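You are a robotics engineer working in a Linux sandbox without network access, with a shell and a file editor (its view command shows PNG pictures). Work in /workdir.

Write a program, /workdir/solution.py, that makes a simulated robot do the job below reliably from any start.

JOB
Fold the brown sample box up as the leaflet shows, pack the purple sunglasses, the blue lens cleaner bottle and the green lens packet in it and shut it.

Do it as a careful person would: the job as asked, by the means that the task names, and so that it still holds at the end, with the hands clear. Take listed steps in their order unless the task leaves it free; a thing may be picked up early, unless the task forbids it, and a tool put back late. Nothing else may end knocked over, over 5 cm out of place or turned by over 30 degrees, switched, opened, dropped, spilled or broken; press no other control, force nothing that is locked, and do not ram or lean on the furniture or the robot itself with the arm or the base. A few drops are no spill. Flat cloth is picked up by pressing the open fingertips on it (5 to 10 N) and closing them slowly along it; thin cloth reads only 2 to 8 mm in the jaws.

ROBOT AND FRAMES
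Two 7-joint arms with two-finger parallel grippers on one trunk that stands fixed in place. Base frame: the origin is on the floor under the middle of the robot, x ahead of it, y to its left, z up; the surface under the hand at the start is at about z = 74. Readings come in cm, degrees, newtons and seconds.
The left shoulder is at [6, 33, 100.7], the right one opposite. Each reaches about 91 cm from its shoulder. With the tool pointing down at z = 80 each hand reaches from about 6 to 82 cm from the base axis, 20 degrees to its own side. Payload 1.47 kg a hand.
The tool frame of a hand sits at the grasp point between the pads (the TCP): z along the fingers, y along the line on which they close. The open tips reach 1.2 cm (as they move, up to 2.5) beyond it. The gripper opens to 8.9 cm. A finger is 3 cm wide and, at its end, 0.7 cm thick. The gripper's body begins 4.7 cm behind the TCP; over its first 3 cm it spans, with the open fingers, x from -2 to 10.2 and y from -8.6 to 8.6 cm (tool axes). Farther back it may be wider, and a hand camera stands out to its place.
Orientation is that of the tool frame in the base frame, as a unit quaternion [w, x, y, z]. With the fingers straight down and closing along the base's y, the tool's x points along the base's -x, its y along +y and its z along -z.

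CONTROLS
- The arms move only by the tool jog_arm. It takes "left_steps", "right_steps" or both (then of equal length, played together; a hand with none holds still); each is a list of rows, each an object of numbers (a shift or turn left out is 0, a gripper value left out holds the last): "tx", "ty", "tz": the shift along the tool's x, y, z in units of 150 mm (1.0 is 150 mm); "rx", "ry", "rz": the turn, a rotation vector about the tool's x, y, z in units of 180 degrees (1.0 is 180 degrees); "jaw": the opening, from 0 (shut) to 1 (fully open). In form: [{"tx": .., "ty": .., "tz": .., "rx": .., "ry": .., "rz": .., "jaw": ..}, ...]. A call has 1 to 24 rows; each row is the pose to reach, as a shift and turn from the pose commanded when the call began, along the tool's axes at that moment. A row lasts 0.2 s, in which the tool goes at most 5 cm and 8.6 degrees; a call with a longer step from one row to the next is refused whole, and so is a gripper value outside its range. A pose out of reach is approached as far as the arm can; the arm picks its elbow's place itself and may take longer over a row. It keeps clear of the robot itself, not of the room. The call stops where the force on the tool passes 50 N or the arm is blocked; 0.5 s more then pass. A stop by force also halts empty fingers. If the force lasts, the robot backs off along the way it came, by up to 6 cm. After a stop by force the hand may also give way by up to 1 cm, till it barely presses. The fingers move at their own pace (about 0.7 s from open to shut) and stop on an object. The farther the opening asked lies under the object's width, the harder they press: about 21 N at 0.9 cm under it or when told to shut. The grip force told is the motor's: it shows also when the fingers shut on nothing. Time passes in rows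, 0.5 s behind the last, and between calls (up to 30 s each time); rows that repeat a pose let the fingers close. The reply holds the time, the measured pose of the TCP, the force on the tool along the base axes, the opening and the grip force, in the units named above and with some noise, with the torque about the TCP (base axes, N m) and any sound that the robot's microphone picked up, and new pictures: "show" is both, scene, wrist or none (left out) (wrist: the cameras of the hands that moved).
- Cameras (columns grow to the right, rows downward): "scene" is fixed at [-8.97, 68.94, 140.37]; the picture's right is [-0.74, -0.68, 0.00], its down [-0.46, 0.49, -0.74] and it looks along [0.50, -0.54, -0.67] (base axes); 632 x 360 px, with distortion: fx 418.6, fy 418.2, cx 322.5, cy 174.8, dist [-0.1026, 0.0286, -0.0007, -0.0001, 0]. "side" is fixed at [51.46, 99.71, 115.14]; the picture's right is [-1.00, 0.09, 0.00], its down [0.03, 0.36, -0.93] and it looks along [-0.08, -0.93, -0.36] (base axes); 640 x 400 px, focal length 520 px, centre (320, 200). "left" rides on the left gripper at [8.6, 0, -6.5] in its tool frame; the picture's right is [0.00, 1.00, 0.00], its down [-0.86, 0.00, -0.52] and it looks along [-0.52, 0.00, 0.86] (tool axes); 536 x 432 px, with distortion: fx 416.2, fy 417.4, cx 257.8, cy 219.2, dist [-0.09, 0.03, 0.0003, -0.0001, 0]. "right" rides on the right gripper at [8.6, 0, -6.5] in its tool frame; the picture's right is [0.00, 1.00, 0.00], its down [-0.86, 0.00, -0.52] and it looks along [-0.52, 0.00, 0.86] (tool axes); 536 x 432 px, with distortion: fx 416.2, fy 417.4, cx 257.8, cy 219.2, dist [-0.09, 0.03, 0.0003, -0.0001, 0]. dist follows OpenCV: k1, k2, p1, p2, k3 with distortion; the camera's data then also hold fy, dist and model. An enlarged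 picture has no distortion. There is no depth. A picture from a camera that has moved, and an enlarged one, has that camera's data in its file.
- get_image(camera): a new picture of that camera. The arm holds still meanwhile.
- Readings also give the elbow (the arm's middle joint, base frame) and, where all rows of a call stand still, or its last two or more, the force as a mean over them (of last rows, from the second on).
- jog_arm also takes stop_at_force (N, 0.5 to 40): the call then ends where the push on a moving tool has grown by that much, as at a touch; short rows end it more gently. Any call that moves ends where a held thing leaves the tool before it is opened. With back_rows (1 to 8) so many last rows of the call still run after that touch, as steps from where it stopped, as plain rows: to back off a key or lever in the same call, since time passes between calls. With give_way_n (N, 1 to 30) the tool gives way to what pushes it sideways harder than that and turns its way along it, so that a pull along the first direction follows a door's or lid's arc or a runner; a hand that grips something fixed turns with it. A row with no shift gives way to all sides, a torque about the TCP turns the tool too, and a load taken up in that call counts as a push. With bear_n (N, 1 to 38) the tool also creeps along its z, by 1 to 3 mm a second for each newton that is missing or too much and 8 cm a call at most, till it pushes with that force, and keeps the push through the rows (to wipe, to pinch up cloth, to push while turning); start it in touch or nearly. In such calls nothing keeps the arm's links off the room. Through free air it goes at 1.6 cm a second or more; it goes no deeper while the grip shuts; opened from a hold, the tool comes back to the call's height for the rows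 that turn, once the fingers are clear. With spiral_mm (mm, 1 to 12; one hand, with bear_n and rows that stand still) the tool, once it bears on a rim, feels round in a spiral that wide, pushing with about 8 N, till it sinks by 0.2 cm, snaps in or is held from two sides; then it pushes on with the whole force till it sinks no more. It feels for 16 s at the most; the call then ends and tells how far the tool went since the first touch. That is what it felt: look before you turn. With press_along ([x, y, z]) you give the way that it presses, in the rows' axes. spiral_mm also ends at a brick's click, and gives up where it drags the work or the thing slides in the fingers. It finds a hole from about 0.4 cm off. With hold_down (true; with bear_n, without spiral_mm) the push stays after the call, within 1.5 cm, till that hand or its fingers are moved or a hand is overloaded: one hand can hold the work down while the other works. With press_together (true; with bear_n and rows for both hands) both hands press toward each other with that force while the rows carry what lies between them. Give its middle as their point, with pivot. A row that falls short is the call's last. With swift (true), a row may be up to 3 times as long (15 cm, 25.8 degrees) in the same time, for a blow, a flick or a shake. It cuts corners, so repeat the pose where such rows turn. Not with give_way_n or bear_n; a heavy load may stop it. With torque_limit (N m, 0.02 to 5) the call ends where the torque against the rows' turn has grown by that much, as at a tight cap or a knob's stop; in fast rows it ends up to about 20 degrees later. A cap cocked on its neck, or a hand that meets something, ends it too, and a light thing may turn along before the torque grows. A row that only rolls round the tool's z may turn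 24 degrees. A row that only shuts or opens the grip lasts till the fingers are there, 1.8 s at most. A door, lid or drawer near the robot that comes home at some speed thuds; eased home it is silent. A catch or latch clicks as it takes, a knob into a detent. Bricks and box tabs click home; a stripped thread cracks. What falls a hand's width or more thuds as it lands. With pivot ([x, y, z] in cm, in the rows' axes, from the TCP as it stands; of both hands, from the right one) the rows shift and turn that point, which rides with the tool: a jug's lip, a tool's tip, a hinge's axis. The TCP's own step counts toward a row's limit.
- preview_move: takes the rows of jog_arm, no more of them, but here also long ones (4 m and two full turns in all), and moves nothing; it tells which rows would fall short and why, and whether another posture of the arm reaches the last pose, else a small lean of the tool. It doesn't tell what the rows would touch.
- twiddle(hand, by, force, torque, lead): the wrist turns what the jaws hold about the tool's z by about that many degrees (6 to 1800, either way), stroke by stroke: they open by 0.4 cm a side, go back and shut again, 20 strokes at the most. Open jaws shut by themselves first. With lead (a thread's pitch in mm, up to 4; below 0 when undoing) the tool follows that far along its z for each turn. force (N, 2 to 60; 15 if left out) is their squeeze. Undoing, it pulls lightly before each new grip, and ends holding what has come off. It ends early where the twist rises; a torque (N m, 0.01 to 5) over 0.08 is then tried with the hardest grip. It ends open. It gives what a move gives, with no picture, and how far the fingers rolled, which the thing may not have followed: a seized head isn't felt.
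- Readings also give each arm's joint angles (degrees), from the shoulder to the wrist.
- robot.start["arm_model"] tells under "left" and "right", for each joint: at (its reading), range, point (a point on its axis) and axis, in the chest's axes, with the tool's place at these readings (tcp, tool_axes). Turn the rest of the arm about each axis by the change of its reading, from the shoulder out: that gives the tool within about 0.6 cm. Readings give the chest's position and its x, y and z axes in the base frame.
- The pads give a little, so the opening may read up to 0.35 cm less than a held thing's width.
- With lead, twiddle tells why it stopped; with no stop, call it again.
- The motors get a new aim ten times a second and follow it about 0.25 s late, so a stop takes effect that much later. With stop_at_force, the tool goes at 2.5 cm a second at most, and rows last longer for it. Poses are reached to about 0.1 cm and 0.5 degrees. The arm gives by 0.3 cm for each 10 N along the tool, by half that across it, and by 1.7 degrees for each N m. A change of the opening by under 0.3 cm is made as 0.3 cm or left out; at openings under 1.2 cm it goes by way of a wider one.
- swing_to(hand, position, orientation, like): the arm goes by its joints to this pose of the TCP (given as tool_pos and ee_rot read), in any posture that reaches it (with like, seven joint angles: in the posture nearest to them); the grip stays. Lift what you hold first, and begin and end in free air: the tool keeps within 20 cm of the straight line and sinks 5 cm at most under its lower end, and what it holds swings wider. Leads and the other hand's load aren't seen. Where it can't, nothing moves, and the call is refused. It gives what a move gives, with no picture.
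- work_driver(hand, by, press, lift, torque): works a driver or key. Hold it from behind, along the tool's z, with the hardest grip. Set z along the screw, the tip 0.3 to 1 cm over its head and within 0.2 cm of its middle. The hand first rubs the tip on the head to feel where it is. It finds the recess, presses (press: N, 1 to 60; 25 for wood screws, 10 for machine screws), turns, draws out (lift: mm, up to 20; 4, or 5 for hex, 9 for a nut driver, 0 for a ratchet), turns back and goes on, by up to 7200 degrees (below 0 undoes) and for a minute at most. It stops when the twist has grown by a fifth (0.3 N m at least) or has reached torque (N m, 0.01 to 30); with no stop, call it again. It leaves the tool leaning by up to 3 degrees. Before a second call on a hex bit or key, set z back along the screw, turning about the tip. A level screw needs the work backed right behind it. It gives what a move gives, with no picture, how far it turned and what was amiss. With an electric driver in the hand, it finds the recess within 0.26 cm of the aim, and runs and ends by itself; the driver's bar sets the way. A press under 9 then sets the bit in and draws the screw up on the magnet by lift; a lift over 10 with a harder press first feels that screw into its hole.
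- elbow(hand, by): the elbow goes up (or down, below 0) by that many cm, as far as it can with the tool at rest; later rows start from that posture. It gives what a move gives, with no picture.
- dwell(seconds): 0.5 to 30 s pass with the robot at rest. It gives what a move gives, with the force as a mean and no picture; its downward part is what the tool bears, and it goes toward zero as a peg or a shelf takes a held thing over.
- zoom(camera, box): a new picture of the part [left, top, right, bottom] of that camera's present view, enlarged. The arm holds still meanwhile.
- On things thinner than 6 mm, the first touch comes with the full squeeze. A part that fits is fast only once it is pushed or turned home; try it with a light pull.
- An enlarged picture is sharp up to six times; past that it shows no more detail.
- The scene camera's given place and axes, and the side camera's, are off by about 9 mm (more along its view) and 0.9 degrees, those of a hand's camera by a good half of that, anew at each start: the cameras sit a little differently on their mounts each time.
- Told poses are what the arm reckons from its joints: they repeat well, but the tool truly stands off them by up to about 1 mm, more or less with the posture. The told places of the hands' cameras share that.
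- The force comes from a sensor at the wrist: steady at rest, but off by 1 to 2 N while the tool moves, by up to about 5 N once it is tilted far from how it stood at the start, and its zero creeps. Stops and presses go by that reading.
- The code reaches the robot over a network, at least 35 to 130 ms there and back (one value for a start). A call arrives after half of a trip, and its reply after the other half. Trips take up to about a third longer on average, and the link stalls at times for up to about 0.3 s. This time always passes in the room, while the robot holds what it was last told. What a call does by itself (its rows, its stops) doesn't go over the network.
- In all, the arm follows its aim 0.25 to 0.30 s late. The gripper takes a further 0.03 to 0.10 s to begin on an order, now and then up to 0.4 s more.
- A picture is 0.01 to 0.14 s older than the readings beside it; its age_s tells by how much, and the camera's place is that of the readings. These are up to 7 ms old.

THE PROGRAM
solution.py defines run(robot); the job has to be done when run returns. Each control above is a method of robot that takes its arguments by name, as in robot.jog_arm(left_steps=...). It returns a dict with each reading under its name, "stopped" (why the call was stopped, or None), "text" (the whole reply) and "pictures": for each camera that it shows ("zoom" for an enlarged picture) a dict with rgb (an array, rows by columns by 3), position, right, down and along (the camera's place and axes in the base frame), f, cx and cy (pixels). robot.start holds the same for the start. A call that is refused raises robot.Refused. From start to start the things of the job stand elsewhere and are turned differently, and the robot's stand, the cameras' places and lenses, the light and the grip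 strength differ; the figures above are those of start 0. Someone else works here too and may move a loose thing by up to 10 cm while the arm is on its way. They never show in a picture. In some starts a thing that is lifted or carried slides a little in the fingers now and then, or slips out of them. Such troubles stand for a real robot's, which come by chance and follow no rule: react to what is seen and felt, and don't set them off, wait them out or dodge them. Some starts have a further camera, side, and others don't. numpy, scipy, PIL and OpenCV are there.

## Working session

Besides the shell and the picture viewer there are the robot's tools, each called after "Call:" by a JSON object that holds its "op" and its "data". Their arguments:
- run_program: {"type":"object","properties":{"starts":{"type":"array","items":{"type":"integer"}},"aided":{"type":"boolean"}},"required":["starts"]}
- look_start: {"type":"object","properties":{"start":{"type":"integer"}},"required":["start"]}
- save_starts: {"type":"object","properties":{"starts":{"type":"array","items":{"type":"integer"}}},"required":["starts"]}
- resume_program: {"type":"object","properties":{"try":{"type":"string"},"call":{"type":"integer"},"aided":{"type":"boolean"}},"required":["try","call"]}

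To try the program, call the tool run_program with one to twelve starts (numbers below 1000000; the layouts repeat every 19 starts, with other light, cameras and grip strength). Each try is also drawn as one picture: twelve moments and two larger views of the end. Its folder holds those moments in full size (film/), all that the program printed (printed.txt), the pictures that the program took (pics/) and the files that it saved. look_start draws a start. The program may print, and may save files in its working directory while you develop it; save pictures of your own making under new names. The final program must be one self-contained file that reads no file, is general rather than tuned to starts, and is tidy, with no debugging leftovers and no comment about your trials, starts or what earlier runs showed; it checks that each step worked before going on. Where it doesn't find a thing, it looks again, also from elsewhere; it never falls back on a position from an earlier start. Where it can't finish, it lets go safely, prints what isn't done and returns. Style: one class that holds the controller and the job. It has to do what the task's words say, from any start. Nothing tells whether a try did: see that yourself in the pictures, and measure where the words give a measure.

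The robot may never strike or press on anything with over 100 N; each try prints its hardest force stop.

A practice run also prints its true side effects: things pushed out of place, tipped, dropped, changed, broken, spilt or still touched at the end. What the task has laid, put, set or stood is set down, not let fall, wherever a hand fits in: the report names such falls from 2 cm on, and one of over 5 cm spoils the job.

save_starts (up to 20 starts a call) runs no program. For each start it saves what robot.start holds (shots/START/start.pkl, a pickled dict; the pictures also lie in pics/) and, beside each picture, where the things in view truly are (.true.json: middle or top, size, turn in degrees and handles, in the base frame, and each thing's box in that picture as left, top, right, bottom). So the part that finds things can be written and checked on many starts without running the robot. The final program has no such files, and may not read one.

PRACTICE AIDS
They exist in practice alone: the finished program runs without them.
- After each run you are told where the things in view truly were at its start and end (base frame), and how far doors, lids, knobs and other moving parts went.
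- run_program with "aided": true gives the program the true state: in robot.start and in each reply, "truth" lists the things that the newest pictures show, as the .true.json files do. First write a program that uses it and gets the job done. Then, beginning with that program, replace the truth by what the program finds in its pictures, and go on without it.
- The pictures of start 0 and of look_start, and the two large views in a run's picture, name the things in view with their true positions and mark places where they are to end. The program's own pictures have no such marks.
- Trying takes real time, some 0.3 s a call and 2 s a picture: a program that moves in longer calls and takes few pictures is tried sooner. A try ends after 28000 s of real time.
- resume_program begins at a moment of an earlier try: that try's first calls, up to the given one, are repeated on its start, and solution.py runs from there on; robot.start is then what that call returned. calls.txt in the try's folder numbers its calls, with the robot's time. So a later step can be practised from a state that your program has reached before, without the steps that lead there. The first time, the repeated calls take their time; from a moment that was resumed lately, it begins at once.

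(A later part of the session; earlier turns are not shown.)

```bash
cd /workdir && cat src/f_tray.py src/dbg.py src/k_note.py src/t2.py tools/b.sh tools/mock2.py
```

```text
    # ---------------------------------------------------------------- folding the tray of the box

    def hold_floor(self, hand, point=None, toward=None, lean=15):
        """Pin the floor down with one hand while the other, from above, checks that the box has stayed."""
        outward = SIDE_OF[hand] * X
        point = 3.9 * outward if point is None else point
        toward = outward if toward is None else unit(toward)
        rotation = down(toward, toward, lean)
        for _ in range(3):
            above, near, on = (self.pose(point + Z * (CARD + height), rotation, tip(rotation, -Z)) for height in (14, 1, 0))
            if not self.go(hand, above, near):
                self.settle(hand)
                zero = self.force(hand)
                inward = unit((self.arms[hand]['point'][0] - on[0]) * (1, 1, 0))
                self.go(hand, on, (on[0] - 0.8 * Z + 0.3 * inward, None, None), step=0.4)
                self.bear(hand, 28, (self.force(hand) - zero) * (1, 1, 0) / 20)
                self.note('hold', self.felt(hand, zero))
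                before = dict(self.box)
                if self.fit([self.look(OTHER[hand])], dict(x=0.3, y=0.3, yaw=0.6), (8, 4)) > 0.7:
                    return
                self.box = before
            self.lift(hand, by=14)
            self.inspect()
        raise RuntimeError('the box could not be held down')

    def fold_side(self, hand):
        """Raise a side wall by its edge and bend it well past upright, so that it stays standing."""
        outward, name = SIDE_OF[hand] * X, f'{hand} side'

        def nose(distance, height, lean=0):
            rotation = down(Y, outward, lean)
            return self.pose(distance * outward + height * Z, rotation, tip(rotation, -outward))

        self.go(hand, nose(14.6, 12), nose(14.6, 1))
        zero = self.force(hand)
        level = self.touch(hand, nose(14.6, -1), 2) - 1
        self.go(hand, nose(14.6, level + 0.4))
        self.settle(hand)
        if self.box[name] < 6:
            self.go(hand, nose(14.2, level - 0.1), nose(13.0, level - 0.1), step=0.4)
            radius = 3.88 - np.clip((10 - self.felt(hand, zero) @ outward) / 14, -0.2, 0.4)
            self.note('push', level, radius, self.felt(hand, zero))
            self.go(hand, *[nose(9.12 + radius * cos(angle), level + 4.2 * sin(angle)) for angle in (0, 2, 5, 10, 15, 22, 30, 35)])
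            caught = self.felt(hand, zero) @ outward > 4
            self.note('prised', name, self.felt(hand, zero))
            self.go(hand, nose(12.8, level + 1), nose(15, level + 1), nose(14.3, level + 0.1))
            if not caught:
                return self.go(hand, nose(15, 14))

        def rising(angle):
            distance = 9.12 + 4.53 * cos(angle) + 0.15 * sin(angle) - np.interp(angle, [10, 45, 90], [0.45, 0.3, 0.1])
            return nose(distance, level + max(0.1, 4.53 * sin(angle) - 0.15 * cos(angle) - 0.5), angle / 9)

        def bending(angle):
            return nose(9.12 + 3.7 * cos(angle) + 0.15 * sin(angle), 0.15 + 3.7 * sin(angle) - 0.15 * cos(angle), 15)

        self.go(hand, *map(rising, (8, 14, 22, 30, 40, 50, 60, 70, 80, 90)), *map(bending, np.linspace(95, 162, 9)))
        self.note('bent', name, f'{hand} front ear', f'{hand} back ear', self.felt(hand, zero))
        self.wait(6)
        self.go(hand, *map(bending, np.linspace(162, 60, 8)), nose(12.5, 3.5, 15), nose(12.5, 14, 15))
        self.box[name] = 84.0

    def fold_ear(self, hand, end):
        """Sweep an ear round its upright crease until it nearly lies on its side wall."""
        sx, sy, name = SIDE_OF[hand], 1 if end == 'back' else -1, f'{hand} {end} ear'
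        rotation, side = down(Y, sx * X, 10), max(self.box[f'{hand} side'], 86)
        crease, inward = vec(sx * cos(side), 0, sin(side)), vec(-sx * sin(side), 0, cos(side))

        def behind(angle, gap=0, rise=0):
            outer = sy * Y * sin(angle) - inward * cos(angle)
            point = vec(sx * 9.12, sy * 7.1, 0.15) + 3.8 * (sy * Y * cos(angle) + inward * sin(angle))
            point += outer * (CARD / 2 + girth(rotation, outer) + gap)
            return self.pose(point + crease * (1.8 - point[2]) / crease[2] + rise * Z, rotation)

        first = min(self.box[name], 60) - 5
        self.go(hand, behind(first, 1.5, 7), behind(first, 1.5), *map(behind, np.linspace(first, 160, 15)))
        self.note('ear', name, f'{hand} side')
        self.wait(6)
        self.go(hand, *map(behind, np.linspace(160, 65, 7)), behind(65, 0, 7))
        self.box[name] = 92.0

    def fold_sides(self):
        for hand in HANDS:
            for _ in range(4):
                self.hold_floor(OTHER[hand])
                self.fold_side(hand)
                self.lift(OTHER[hand], by=14)
                self.inspect(f'{hand} side')
                if self.box[f'{hand} side'] > 65:
                    break
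            else:
                raise RuntimeError(f'the {hand} side wall does not stand')

    def fold_ears(self):
        for hand in HANDS:
            ends = ['front', 'back']
            for _ in range(3):
                self.hold_floor(OTHER[hand])
                for end in ends:
                    self.fold_ear(hand, end)
                self.lift(*HANDS, by=10)
                self.inspect(*[f'{hand} {end} ear' for end in ends])
                ends = [end for end in ends if self.box[f'{hand} {end} ear'] < 82]
                if not ends:
                    break
            else:
                raise RuntimeError(f'an ear of the {hand} side wall is not folded in')

    def roll_front(self):
        """Lift the front wall from beyond the table's edge and roll its inner half over the ears."""
        def nose(y, z, lean=0):
            rotation = down(X, -Y, lean)
            return self.pose(vec(2, y, z), rotation, vec(0, -0.6 * np.sign(-rotation[1, 1]), reach(0)))

        def rising(angle, gap=0):
            lean, depth = np.interp(angle, [10, 70], [20, 0]), np.interp(angle, [70, 90], [2, 0.8])
            press = np.interp(angle, [10, 45, 90], [0.45, 0.3, 0.1]) - np.interp(angle, [78, 90], [0.68, 0]) - gap
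            edge = vec(0, -7.4 - 9.7 * cos(angle) - 0.15 * sin(angle), 0.15 + 9.7 * sin(angle) - 0.15 * cos(angle))
            _, y, z = edge + turn(X, lean) @ vec(0, press, -depth)
            return nose(y, z, lean)

        def tipping(angle):
            return nose(4.5 * sin(angle) - 7.4 - 0.15 * cos(angle), 4.68 + 4.5 * cos(angle) + 0.15 * sin(angle))

        def astride(y, z, opening):
            return self.pose(vec(2, y - opening / 2, z), down(X), opening=opening)

        def lowering(angle):
            y = -6.7 + 3.2 * cos(angle) + 0.15 * sin(angle)
            return astride(y, 4.68 - 3.2 * sin(angle) + 0.15 * cos(angle), 7.55 + y + np.interp(angle, [0, 30, 60], [0.6, 0.3, 0]))

        names = ('front', 'rim', 'inner', 'left side', 'left front ear', 'right side', 'right front ear')
        first = max(self.box['front'] - 8, 0)
        position, rotation, _ = rising(first, 2.5)
        self.go('right', (position + 14 * Z, rotation, 0), rising(first, 2.5), rising(first, 0.6))
        self.settle('right')
        self.go('right', rising(first), step=0.3)
        self.note('set', *names)
        for part in ((0.6, 1.5, 3, 5, 8, 12), (17, 23, 30, 38, 46), (54, 62, 70), (78, 84, 90)):
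            self.go('right', *[rising(first + (90 - first) * angle / 90) for angle in part])
            self.note('rising', *names)
        self.go('right', *map(tipping, (8, 15, 22, 30, 40, 50, 60, 70, 78)))
        self.note('tipped', *names)
        self.go('right', *[astride(-3.55, 5.75, opening) for opening in (1.2, 2.4, 3.6, 4.8, 4.8)])
        for part in ((0, 10, 20, 30), (40, 50), (60, 70, 80)):
            self.go('right', *map(lowering, part))
            self.note('low', *names)
        self.go('right', *[astride(-6.55, 1.5, 1)] * 3)
        self.go('right', (None, None, 0))
        self.note('pinch', *names, self.opening('right'))

    def press_rim(self):
        """Press the pinched front wall's rim and ease the pinch, so that the tabs go into their slots."""
        rotation = down(Y, -X, 42)
        above = self.pose(vec(-13, -3, 10), rotation)
        rim = [self.pose(vec(-6.8, -6.8, z), rotation, tip(rotation, -Z)) for z in (8, 5.6, 4.7, 4.4, 4.1)]
        self.go('left', above, *rim[:2])
        self.settle('left')
        self.go('left', *rim[2:], step=0.2)
        for opening in (1.3, 1.6, 0, 1.3):
            self.go('right', *[(None, None, opening)] * 3)
            self.note('ease', self.clicks, 'front', 'rim', 'inner')
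            if self.clicks >= 2:
                break
        self.go('left', rim[0], above)

    def fold_front(self):
        self.hold_floor('left', vec(-3.5, 4.5, 0), vec(-1, 1, 0), 30)
        self.roll_front()
        self.lift('left')
        self.press_rim()
        self.go('right', (None, None, 3.6))
        self.lift(*HANDS, by=10)
        self.box.update({'front': 89.5, 'rim': 81, 'inner': 98, 'left side': 89, 'right side': 89,
                         'left front ear': 90, 'right front ear': 90})
        self.locked |= {'rim', 'inner', 'left side', 'right side', 'left front ear', 'right front ear'}
        self.inspect('front')


import pickle, os, sys, time, traceback
np.set_printoptions(precision=2,suppress=True,linewidth=170)
class Dev(BoxJob):
    def __init__(s,robot):
        s.out={'log':[],'pics':[]}; s.T={}; s.keep(robot.start)
        if 'left_width' not in robot.start:
            robot.start={**robot.start,**robot.dwell(seconds=0.5)}
        super().__init__(robot)
    def say(s,*a):
        with open('log.txt','a') as f: print(*a,file=f)
    def keep(s,r):
        s.out['log'].append({k:v for k,v in r.items() if k not in ('pictures','arm_model')})
        for t in r.get('truth') or []: s.T[t['name'].replace('brown sample box ','')]=dict(t,clock=r.get('clock'))
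    def call(s,control,**a):
        r=super().call(control,**a); s.keep(r); s.out['log'][-1]['control']=control
        for k,p in (r.get('pictures') or {}).items(): s.out['pics'].append(dict(p,camera=k,truth=dict(s.T),n=len(s.out['log'])-1,tag=getattr(s,'tag',''),box=dict(s.box)))
        x=s.extra()
        if x and not ('stop_at_force' in a and 'changed by as much' in x) and 'bear_n' not in a and control=='jog_arm' or (control=='swing_to' and r['stopped']): s.say('   !!',len(s.out['log'])-1,x[:160])
        return r
    def extra(s):
        return ' | '.join(l for l in s.state['text'].split('\n') if l and not l.startswith(('clock','left_','right_','chest')) and 'joints allow' not in l and 'stops so far' not in l)
    def err(s):
        b=s.T.get('brown sample box')
        if not b: return ''
        yaw=b['yaw']; l,r=s.T.get('left side'),s.T.get('right side')
        return f"e({s.box['x']-b['centre'][0]:.2f},{s.box['y']-b['centre'][1]:.2f},{wrap(s.box['yaw']-yaw):.1f})"+(f" tilt{b['tilt']}" if b['tilt'] else '')
    def Fb(s,h): return (s.frame()[1].T@s.force(h)).round(0).astype(int)
    def note(s,*w):
        o=' '.join((f"{short(x)}={s.T[NAMES[x]]['now']:.0f}" if NAMES[x] in s.T else x+'=?') if isinstance(x,str) and x in NAMES else str(np.round(x,2 if np.ndim(x)==0 else 1) if not isinstance(x,str) else x) for x in w)
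        s.say(f"{len(s.out['log'])-1} t{s.state['clock']:.0f} {o} L{s.Fb('left')} R{s.Fb('right')} {s.err()}")
    def fit(s,views,spread,*a,**k):
        q=super().fit(views,spread,*a,**k)
        s.say(f"  fit#{len(s.out['pics'])-1} {q:.2f} {s.err()}",' '.join(f"{short(k)}={s.box[k]:.0f}/{s.T[NAMES[k]]['now'] if NAMES[k] in s.T else -99:.0f}" for k in spread if k in NAMES)); return q
    def checkpoint(s,name):
        s.out.setdefault('cp',{})[name]=(len(s.out['log'])-1+s.out.get('base',0),pickle.dumps({k:v for k,v in vars(s).items() if k not in('robot','out','state')})); s.say('CHECKPOINT',name,s.out['cp'][name][0])
    def restore(s,run,name):
        import glob
        n,b=pickle.load(open(glob.glob(f'/workdir/runs/{run}/out.pkl')[0],'rb'))['cp'][name]; T=s.T; vars(s).update(pickle.loads(b)); s.T.update(T); s.out['base']=n
NAMES={'front':'front wall','rim':'wall top','inner':'inner wall','back':'back wall','lid':'lid','flap':'lid flap',**{f'{h} wing':f'{h} lid wing' for h in HANDS},**{k:k for k in PANELS if 'side' in k or 'ear' in k}}
def short(k): return ''.join(w[0] for w in k.split()) if ' ' in k else k
def run(robot):
    d=Dev(robot)
    try: main(d)
    except Exception as e: d.say(traceback.format_exc()[-600:]); print(repr(e))
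    finally: pickle.dump(d.out,open('out.pkl','wb'))
    def note(self, *words):
        pass

def main(d):
    d.lay_out(); print(d.mount,d.table_edge); d.checkpoint('laid')
#!/bin/bash
cd /workdir; cat src/[a-k]_*.py src/dbg.py src/$1.py > solution.py; python3 -m py_compile solution.py
"""kinematic dry run of stages: mock2.py 'x,y[;x,y]' stage... """
import sys,pickle,glob,os
sys.path.insert(0,'/workdir/dev')
import lib
from lib import Arm,capsules,gap,spheres,quat
from model import cloud
exec(''.join(open(f).read() for f in sorted(glob.glob('/workdir/src/[a-k]_*.py'))))
np.set_printoptions(precision=1,suppress=True,linewidth=170)
ST=pickle.load(open('/workdir/shots/7/start.pkl','rb'))
def where():
    f=sys._getframe(); o=[]
    while f:
        if f.f_code.co_filename=='<string>' and f.f_code.co_name not in('call','move','go','swing','<module>'): o.append(f'{f.f_code.co_name}:{f.f_lineno}')
        f=f.f_back
    return '<'.join(o[:2])
class Mock:
    class Refused(Exception): pass
    def __init__(s):
        s.arm={h:Arm(ST['arm_model'][h]) for h in HANDS}; s.P={'left':(vec(45,52,116),down(Y)),'right':(vec(45,-25,116),down(-Y))}
        s.q={h:s.arm[h].planar(*s.P[h])[0] for h in HANDS}; s.w={h:8.88 for h in HANDS}; s.t=0; s.n=0; s.msg={}
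        s.start={**s.reply(),'arm_model':ST['arm_model']}
    def warn(s,kind,v,txt):
        k=(where(),kind)
        if k not in s.msg or v<s.msg[k][0]: s.msg[k]=(v,txt)
    def reply(s,stopped=None):
        r={'clock':s.t,'stopped':stopped,'text':'','chest position':[0,0,100.7]}; s.n+=1
        for h in s.arm: r.update({h+'_tool_pos':list(s.P[h][0]),h+'_ee_rot':quat(s.P[h][1]),h+'_contact_force':[0,0,0],h+'_width':s.w[h],h+'_grasp_force':0,h+'_joint angles':list(s.q[h])})
        return r
    def check(s):
        C={h:capsules(s.arm[h],s.q[h],s.w[h]) for h in HANDS}
        g=gap(C['left'],C['right'])
        if g[0]<2: s.warn('gap',g[0],g)
        for h in HANDS:
            sh=s.arm[OTHER[h]].pt[0]; g=gap(C[h],[('ped',vec(sh[0],sh[1],70),vec(sh[0],sh[1],102),8.0)])
            if g[0]<3: s.warn('ped',g[0],(h,g))
            a,r,n=spheres(C[h]); v=a[:,1]-r
            if v.min()<-45.3: s.warn('wall',v.min(),(round(v.min(),1),n[v.argmin()]))
            v=a[:,2]-r+np.where(n=='f',9,0)
            if v.min()<75: s.warn('table',v.min(),(h,round(v.min()-74,1),n[v.argmin()]))
            m=np.minimum(s.q[h]-s.arm[h].rng[:,0],s.arm[h].rng[:,1]-s.q[h])
            if m.min()<4: s.warn('limit',m.min(),(h,s.q[h].round()))
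    def jog_arm(s,left_steps=None,right_steps=None,**k):
        S={h:r for h,r in (('left',left_steps),('right',right_steps)) if r}; P0=dict(s.P); n=len(next(iter(S.values()))); assert n<=24
        if 'stop_at_force' in k: n=max(1,n//2)
        for i in range(n):
            for h in S:
                r=S[h][i]; p=P0[h][0]+P0[h][1]@vec(*[r.get(a,0) for a in ('tx','ty','tz')])*15; R=P0[h][1]@Rotation.from_rotvec(vec(*[r.get(a,0) for a in ('rx','ry','rz')])*np.pi).as_matrix()
                assert np.linalg.norm(p-s.P[h][0])<5.01
                s.P[h]=(p,R); s.q[h],e=s.arm[h].ik(p,R,s.q[h])
                if e>0.1: s.warn('short',-e,(h,s.q[h].round(0),round(e,1)))
                if 'jaw' in r: s.w[h]=r['jaw']*8.88
            s.t+=0.2; s.check()
        s.t+=0.6; return s.reply('touch' if 'stop_at_force' in k else None)
    def swing_to(s,hand,position,orientation,like=None):
        s.P[hand]=(vec(*position),lib.unquat(orientation)); q0=s.q[hand]; q,e=s.arm[hand].ik(*s.P[hand],like); s.t+=4
        if e>0.1: s.warn('swing short',-e,(hand,q.round(0),round(e,1)))
        for t in np.linspace(0,1,15): s.q[hand]=q0+(q-q0)*t; s.check()
        return s.reply()
    def dwell(s,seconds): s.t+=seconds; return s.reply()
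class Dry(BoxJob):
    def look(s,h): return None
    def fit(s,*a,**k): return 1
    def track(s,*a,**k): return True
    def covered(s,*a): return 1
    def felt(s,h,z): return vec(SIDE_OF[h]*10,0,10)
if os.path.exists('/workdir/tools/stubs.py'): exec(open('/workdir/tools/stubs.py').read())
if __name__=='__main__':
    for xy in sys.argv[1].split(';'):
        m=Mock(); d=Dry(m); x,y=map(float,xy.split(',')); d.box.update(x=x,y=y); d.table_edge=x-14.6
        for st in sys.argv[2:]: exec(st if '(' in st else f'd.{st}()')
        print('==',xy,m.n,'calls',round(m.t),'s')
        for k,v in m.msg.items(): print('  ',*k,v[1])
```

```bash
cd /workdir && cat dev/prim.py dev/e9.py dev/e12.py
```

```text
Z=V(0,0,1); X=V(1,0,0); Y=V(0,1,0)
def down(c,u=None,lean=0):
    """tool pointing down, camera toward c, body leaning toward u (box frame)"""
    R=frame([0,0,-1],c)
    return R if not lean else rot(np.cross(Z,u),lean)@R
class Job(Dev):
    def pad(d,u,c,s,v,z,w,tilt):
        u=V(*u); R=down(c,u,tilt); sg=np.sign(R[:,1]@u)
        return d.pose(u*s+V(*v,0)+Z*z,R,(0,sg*w/2,ext(w)),w/8.88)
    def noseoff(d,R,u):
        a,b=R[:,0]@u,R[:,1]@u
        return V(-1.5*np.sign(a),0,2.48) if abs(a)>abs(b) else V(0,-0.6*np.sign(b),2.48)
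    def nose(d,u,c,s,v,z,tilt):
        R=down(c,u,tilt); return d.pose(u*s+V(*v,0)+Z*z,R,d.noseoff(R,u),0)
    def padtip(d,h,u,w):
        p,R=d.meas(h); sg=np.sign((d.B.T@R[:,1])@V(*u)); return d.tip(h,(0,sg*w/2,ext(w)))
    def hold(d,h,xy,R,w=0,n=28,off=(0,0),swing=False,z0=0.3,pre=(0,0,0)):
        P=lambda z:d.pose((*xy,z),R,(*off,ext(w)),w/8.88)
        if swing: d.swing(h,*P(12))
        else: d.move(**{h:[P(9)]})
        d.move(**{h:[P(z0+0.5)]}); d.sync(h); f0=d.force(h)
        p,Rw,j=P(z0); rad=p-d.arm[h].pt[0]; rad[2]=0; rad/=np.linalg.norm(rad)
        d.move(**{h:[(p,Rw),(p-Z*n/34-rad*0.012*n,Rw)]},step=0.4); F=d.force(h)-f0; o=f'hold {(d.B.T@F).round(0)}'
        e=F+d.B@V(*pre); e[2]=0
        d.move(**{h:[(d.cmd[h][0]+e/20,Rw)]*4},bear_n=n,hold_down=True,press_along=[float(v) for v in -Rw[2]]); F=d.force(h)-f0
        print(o,(d.B.T@F).round(0),d.ang()); d.box()
    def need(d,n,a):
        if d.T[n]['now']<a and type(d.r).__name__!='Mock': raise SystemExit
    def up(d,h,dz=9):
        p,R=d.meas(h); d.move(**{h:[(p+Z*0.3,None),(p+Z*dz,None)]}); d.sync(h)
    def table(d,h,G):
        d.move(**{h:[G(3),G(0.5)]}); d.sync(h); d.f0=d.Fb(h)
        d.move(**{h:G(-1)},step=0.2,stop_at_force=2); z=d.meas(h)[0][2]-G(0)[0][2]
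        d.move(**{h:G(z+0.4)}); d.sync(h); return z
    def prise(d,h,u,c,v,hinge,edge,top,name,C=8,pen=0.75):
        G=lambda s,z:d.pad(u,c,s,v,z,7.08,3.2); L=edge-hinge
        z=d.table(h,lambda z:G(edge+0.8,z))
        A=lambda k:G(hinge+np.sqrt(L*L-k*k)-pen,z+k*0.96)
        d.move(**{h:[G(edge+0.5,z-0.12),G(edge-pen,z-0.12)]},step=0.5)
        d.move(**{h:[A(k) for k in (0,0.08,0.18,0.3)]}); F=d.Fb(h)-d.f0
        pen+=np.clip((C-F@u)/12,-0.3,0.4)
        ks=[0.4,0.55,0.75,1.0,1.3]
        while ks[-1]<L*sin(top): ks.append(min(ks[-1]*1.2,ks[-1]+0.7))
        d.move(**{h:[A(k) for k in ks]})
        print(f'prise z={z:.2f} pen={pen:.2f}',F.round(0),(d.Fb(h)-d.f0).round(1),d.ang(name)); a=d.T[name]['now']
        d.move(**{h:[A(ks[-1]*0.6),G(edge+1,z+ks[-1]*0.6)]})
        return z
    def erect(d,h,u,c,v,hinge,edge,z,top,depth=0.6,w=5.3,tilt=12):
        G=lambda s,z:d.pad(u,c,s,v,z,w,tilt); L=edge-hinge
        def A(a):
            pen=np.interp(a,[10,45,90],[0.55,0.35,0.1]); dep=np.interp(a,[20,70],[depth,depth+0.4])
            return G(hinge+L*cos(a)+0.15*sin(a)-pen-dep*sin(tilt),z+max(0.15,L*sin(a)-dep))
        aa=[np.degrees((depth+0.15)/L)]; st=np.degrees(0.12/L)
        while aa[-1]<top: aa.append(min(top,aa[-1]+st)); st=min(st*1.3,9)
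        d.move(**{h:[G(edge+1,z+1),G(edge+0.6,z+0.15),G(edge,z+0.15)]+[A(a) for a in aa]})
    def side(d,h,sx,wait=0,first='nose',top=138):
        u=V(sx,0,0); c=Y; name=('right' if sx>0 else 'left')+' side'
        def pr(tag): print(tag,(d.Fb(h)-d.f0)[::2].round(1),d.ang(name))
        N=lambda s,z,t=0:d.nose(u,c,s,(0,0),z,t)
        G=N if first=='nose' else lambda s,z:d.pad(u,c,s,(0,0),z,7.08,3.2)
        z=d.table(h,lambda z:G(14.4,z))
        d.move(**{h:[G(14.2,z-0.1),G(12.95,z-0.1)]},step=0.4); pr(f'push z={z:.2f}')
        for aa in ((5,10,15,22,30,35),):
            d.move(**{h:[G(9.12+3.85*cos(a),z+4.2*sin(a)) for a in aa]}); pr(aa[-1])
        d.move(**{h:[G(12.8,z+1.0),G(15,z+1.0),N(15,z+1.0),N(14.3,z+0.1)]}); pr('free')
        if d.T[name]['now']<4 and type(d.r).__name__!='Mock': raise SystemExit
        def arc(a):
            pen=np.interp(a,[10,45,90],[0.45,0.3,0.1])
            return N(9.12+4.53*cos(a)+0.15*sin(a)-pen,z+max(0.1,4.53*sin(a)-0.15*cos(a)-0.5),a/9)
        for aa in ((8,14,22,30,40,50,60,70,80,90),):
            d.move(**{h:[arc(a) for a in aa]}); pr(aa[-1])
        def T(a,r=3.7): return N(9.12+r*cos(a)+0.15*sin(a),0.15+r*sin(a)-0.15*cos(a),15)
        for t in wait:
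            d.move(**{h:[T(b) for b in np.linspace(95,top,6)]}); pr('bend')
            d.wait(t); pr(f'wait {t}')
            d.move(**{h:[T(b) for b in np.linspace(top,55,7)]},step=2); pr('free')
        d.move(**{h:[N(12.5,3.5,15),N(12.5,9,15)]})
    def wait(d,t):
        while t>0: d.take(d.r.dwell(seconds=min(t,30))); t-=30
    def ear(d,h,sx,sy,top,wait=0,lean=10):
        nm=('right' if sx>0 else 'left'); names=(nm+' side',nm+(' back' if sy>0 else ' front')+' ear')
        R=down(V(0,1,0),V(sx,0,0),lean); a=86; e=V(sx*cos(a),0,sin(a)); n=V(-sx*sin(a),0,cos(a)); y=V(0,sy,0)
        def P(b,up=0,out=0):
            m=y*sin(b)-n*cos(b); mx,my=abs(m@R[:,0]),abs(m@R[:,1])
            p=V(sx*9.12,sy*7.1,0.15)+(y*cos(b)+n*sin(b))*3.8+m*(0.15+max(1.5*mx+0.6*my,0.75*mx+1.28*my)+out)
            p=p+e*(1.8-p[2])/e[2]
            return d.pose(p+Z*up,R,(0,0,2.5),0)
        def pr(tag): print(tag,(d.Fb(h)-d.f0).round(1),d.ang(*names))
        d.move(**{h:[P(0,7,1.5),P(0,0,1.5)]}); d.f0=d.Fb(h)
        d.move(**{h:[P(b) for b in np.linspace(0,top,16)]}); d.wait(wait); pr(f'{top} {wait}s')
        d.move(**{h:[P(b) for b in np.linspace(top,60,8)]+[P(60,7)]}); pr('free')

def run(robot):
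    d=Job(robot)
    if 'left_width' not in d.last: d.wait(0.5)
    for h in ('left','right'): d.sync(h)
    if 'brown sample box' not in d.T: d.shot('_','side')
    d.box()
    try: main(d)
    except SystemExit: print('abort')
    finally: d.save()
def main(d):
    h='right'; u=-Y; c=X; v=(1,0)
    names=('front wall','wall top','inner wall','left side','left front ear','right side','right front ear')
    def pr(tag): print(tag,(d.Fb(h)-d.f0).round(1),d.ang(*names),d.last['right_width'])
    N=lambda s,z,t=0:d.nose(u,c,s,v,z,t)
    d.up('left'); d.move(right=[d.nose(X,Y,16,(0,-10),11,0),N(18,10)])
    d.hold('left',(-2.5,3.5),down(V(-1,1,0),V(-1,1,0),24),pre=-4*Y); d.look('a',size=200)
    z=d.prise(h,u,c,v,7.4,17.1,32,'front wall',C=7,pen=0.9); pr('free')
    d.erect(h,u,c,v,7.4,17.1,z,70); pr(70); d.need('front wall',40)
    d.move(right=[d.pad(u,c,15,v,5,5.3,12),d.pad(u,c,18,v,3,5.3,12),N(19,3)]); pr('free')
    def arc(a):
        pen=np.interp(a,[10,45,90],[0.4,0.3,0.1]); dep=np.interp(a,[20,60,90],[2.0,2.0,0.7]); back=np.interp(a,[75,90],[0.68,0])
        return N(7.4+9.7*cos(a)+0.15*sin(a)-pen+back,z+9.7*sin(a)-0.15*cos(a)-dep,0)
    for aa in ((28,34,40,50),(60,70,80),(85,90)):
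        d.move(right=[arc(a) for a in aa]); pr(aa[-1])
    d.look('b',size=200)
    def top(f,r=4.5): return N(7.4-r*sin(f)+0.15*cos(f),4.68+r*cos(f)+0.15*sin(f))
    for ff in ((8,15),(22,30),(40,50),(60,70,78)):
        d.move(right=[top(f) for f in ff]); pr(f'top {ff[-1]}')
    d.look('c',size=200)
    A=lambda s,z,w:d.pad(Y,c,-s,v,z,w,0)
    d.move(right=[A(3.55,5.75,w) for w in (1.2,2.4,3.6,4.8,4.8)]); pr('open')
    def low(t,r=3.2):
        s=6.7-r*cos(t)-0.15*sin(t); return A(s,4.68-r*sin(t)+0.15*cos(t),7.55-s+np.interp(t,[0,30,60],[0.6,0.3,0]))
    for tt in ((0,10),(20,30),(40,50),(60,),(70,),(80,)):
        d.move(right=[low(t) for t in tt]); pr(f'low {tt[-1]}')
    d.look('d',size=200)
    d.move(right=[A(6.55,1.5,1.0)]*3); pr('shut'); print(d.extra())
    d.move(right=[(None,None,0)]*3); pr('shut0'); print(d.extra())
    d.wait(3); d.move(right=[(None,None,0.4)]*3); pr('open')
    d.up('right'); pr('up'); d.look('e',size=200)
def main(d):
    h='left'; d.f0=V(0,0,0)
    def pr(tag): print(tag,d.Fb('left').round(0),d.Fb('right').round(0),d.ang(*LID),d.extra()[:100])
    d.box(); A=lambda z,w,y=0:d.pose((0,-7.08+y,z),down(X),(0,0,2.5),w/8.88)
    t=65; RB=frame(V(sin(t),0,-cos(t)),Z); B=lambda x,y,z:d.pose((x,y,z),RB,(0,0,2.5),0)
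    d.move(right=d.nose(X,Y,14.3,(0,0),10,0)); d.move(left=d.pose((-12,0,10),down(Y,-X,15)))
    d.hold('left',(-2.5,0),down(-X,-X,15)); d.ear('right',1,1,158,6); d.up('left'); d.box()
    d.move(left=d.pose((-16,8,12),down(Y,-X,42)))
    d.swing('left',*B(-17,17,8))
    d.move(right=[A(9,4),A(1.5,4)]); d.move(right=[A(1.5,0)]); pr('pinch')
    d.move(right=[A(7.5,0),A(7.5,0,-3)]); pr('lift'); d.look('a',size=260,at=(0,8,5))
    d.o=d.W(0,-3,0)
    d.move(left=[B(-15,20,2.6),B(-9.5,20,2.6)])
    d.move(right=[A(1.3,0)],step=1); pr('down')
    def S(b):
        p,e,n=chain(b,0,9.3); q=p-n*thick(RB,n); return B(-9.5,q[1],q[2]-1.3)
    d.move(left=[S(b) for b in np.linspace(25,93,9)]); pr('93'); d.look('b',size=260,at=(0,8,8))
    d.wait(6)
    d.move(left=[S(b) for b in np.linspace(93,40,6)]+[B(-17,20,9)]); pr('free')
    d.move(right=[A(1.5,4)]*2+[A(8,4)]); d.box()
    d.hold('right',(2.5,0),down(X,X,10))
    W=lambda *a,**k:wingpinch(d,-1,*a,**k)
    d.swing('left',*W(0,45,8,7,back=1))
    d.move(left=[W(0,45,0,7,back=1)]+[W(0,b,0,7,back=2.5) for b in (55,66,77,88)]+[W(0,88,0,w,back=w/2-0.2) for w in (5.5,4,2.5,1)]); pr('swept')
    d.move(left=[W(0)]); pr('pinched'); d.look('c',size=200,at=(0,10,13))
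    for tt in ((3,8,15,30,45,60),(75,90,105),(120,)):
        d.move(left=[W(t) for t in tt]); pr(tt[-1])
    d.look('d',size=200,at=(0,10,13))
    d.move(left=[W(t) for t in (100,80,60)]); d.move(left=[W(60,w=3)]*2+[W(60,up=9,w=3)]); pr('free')
```

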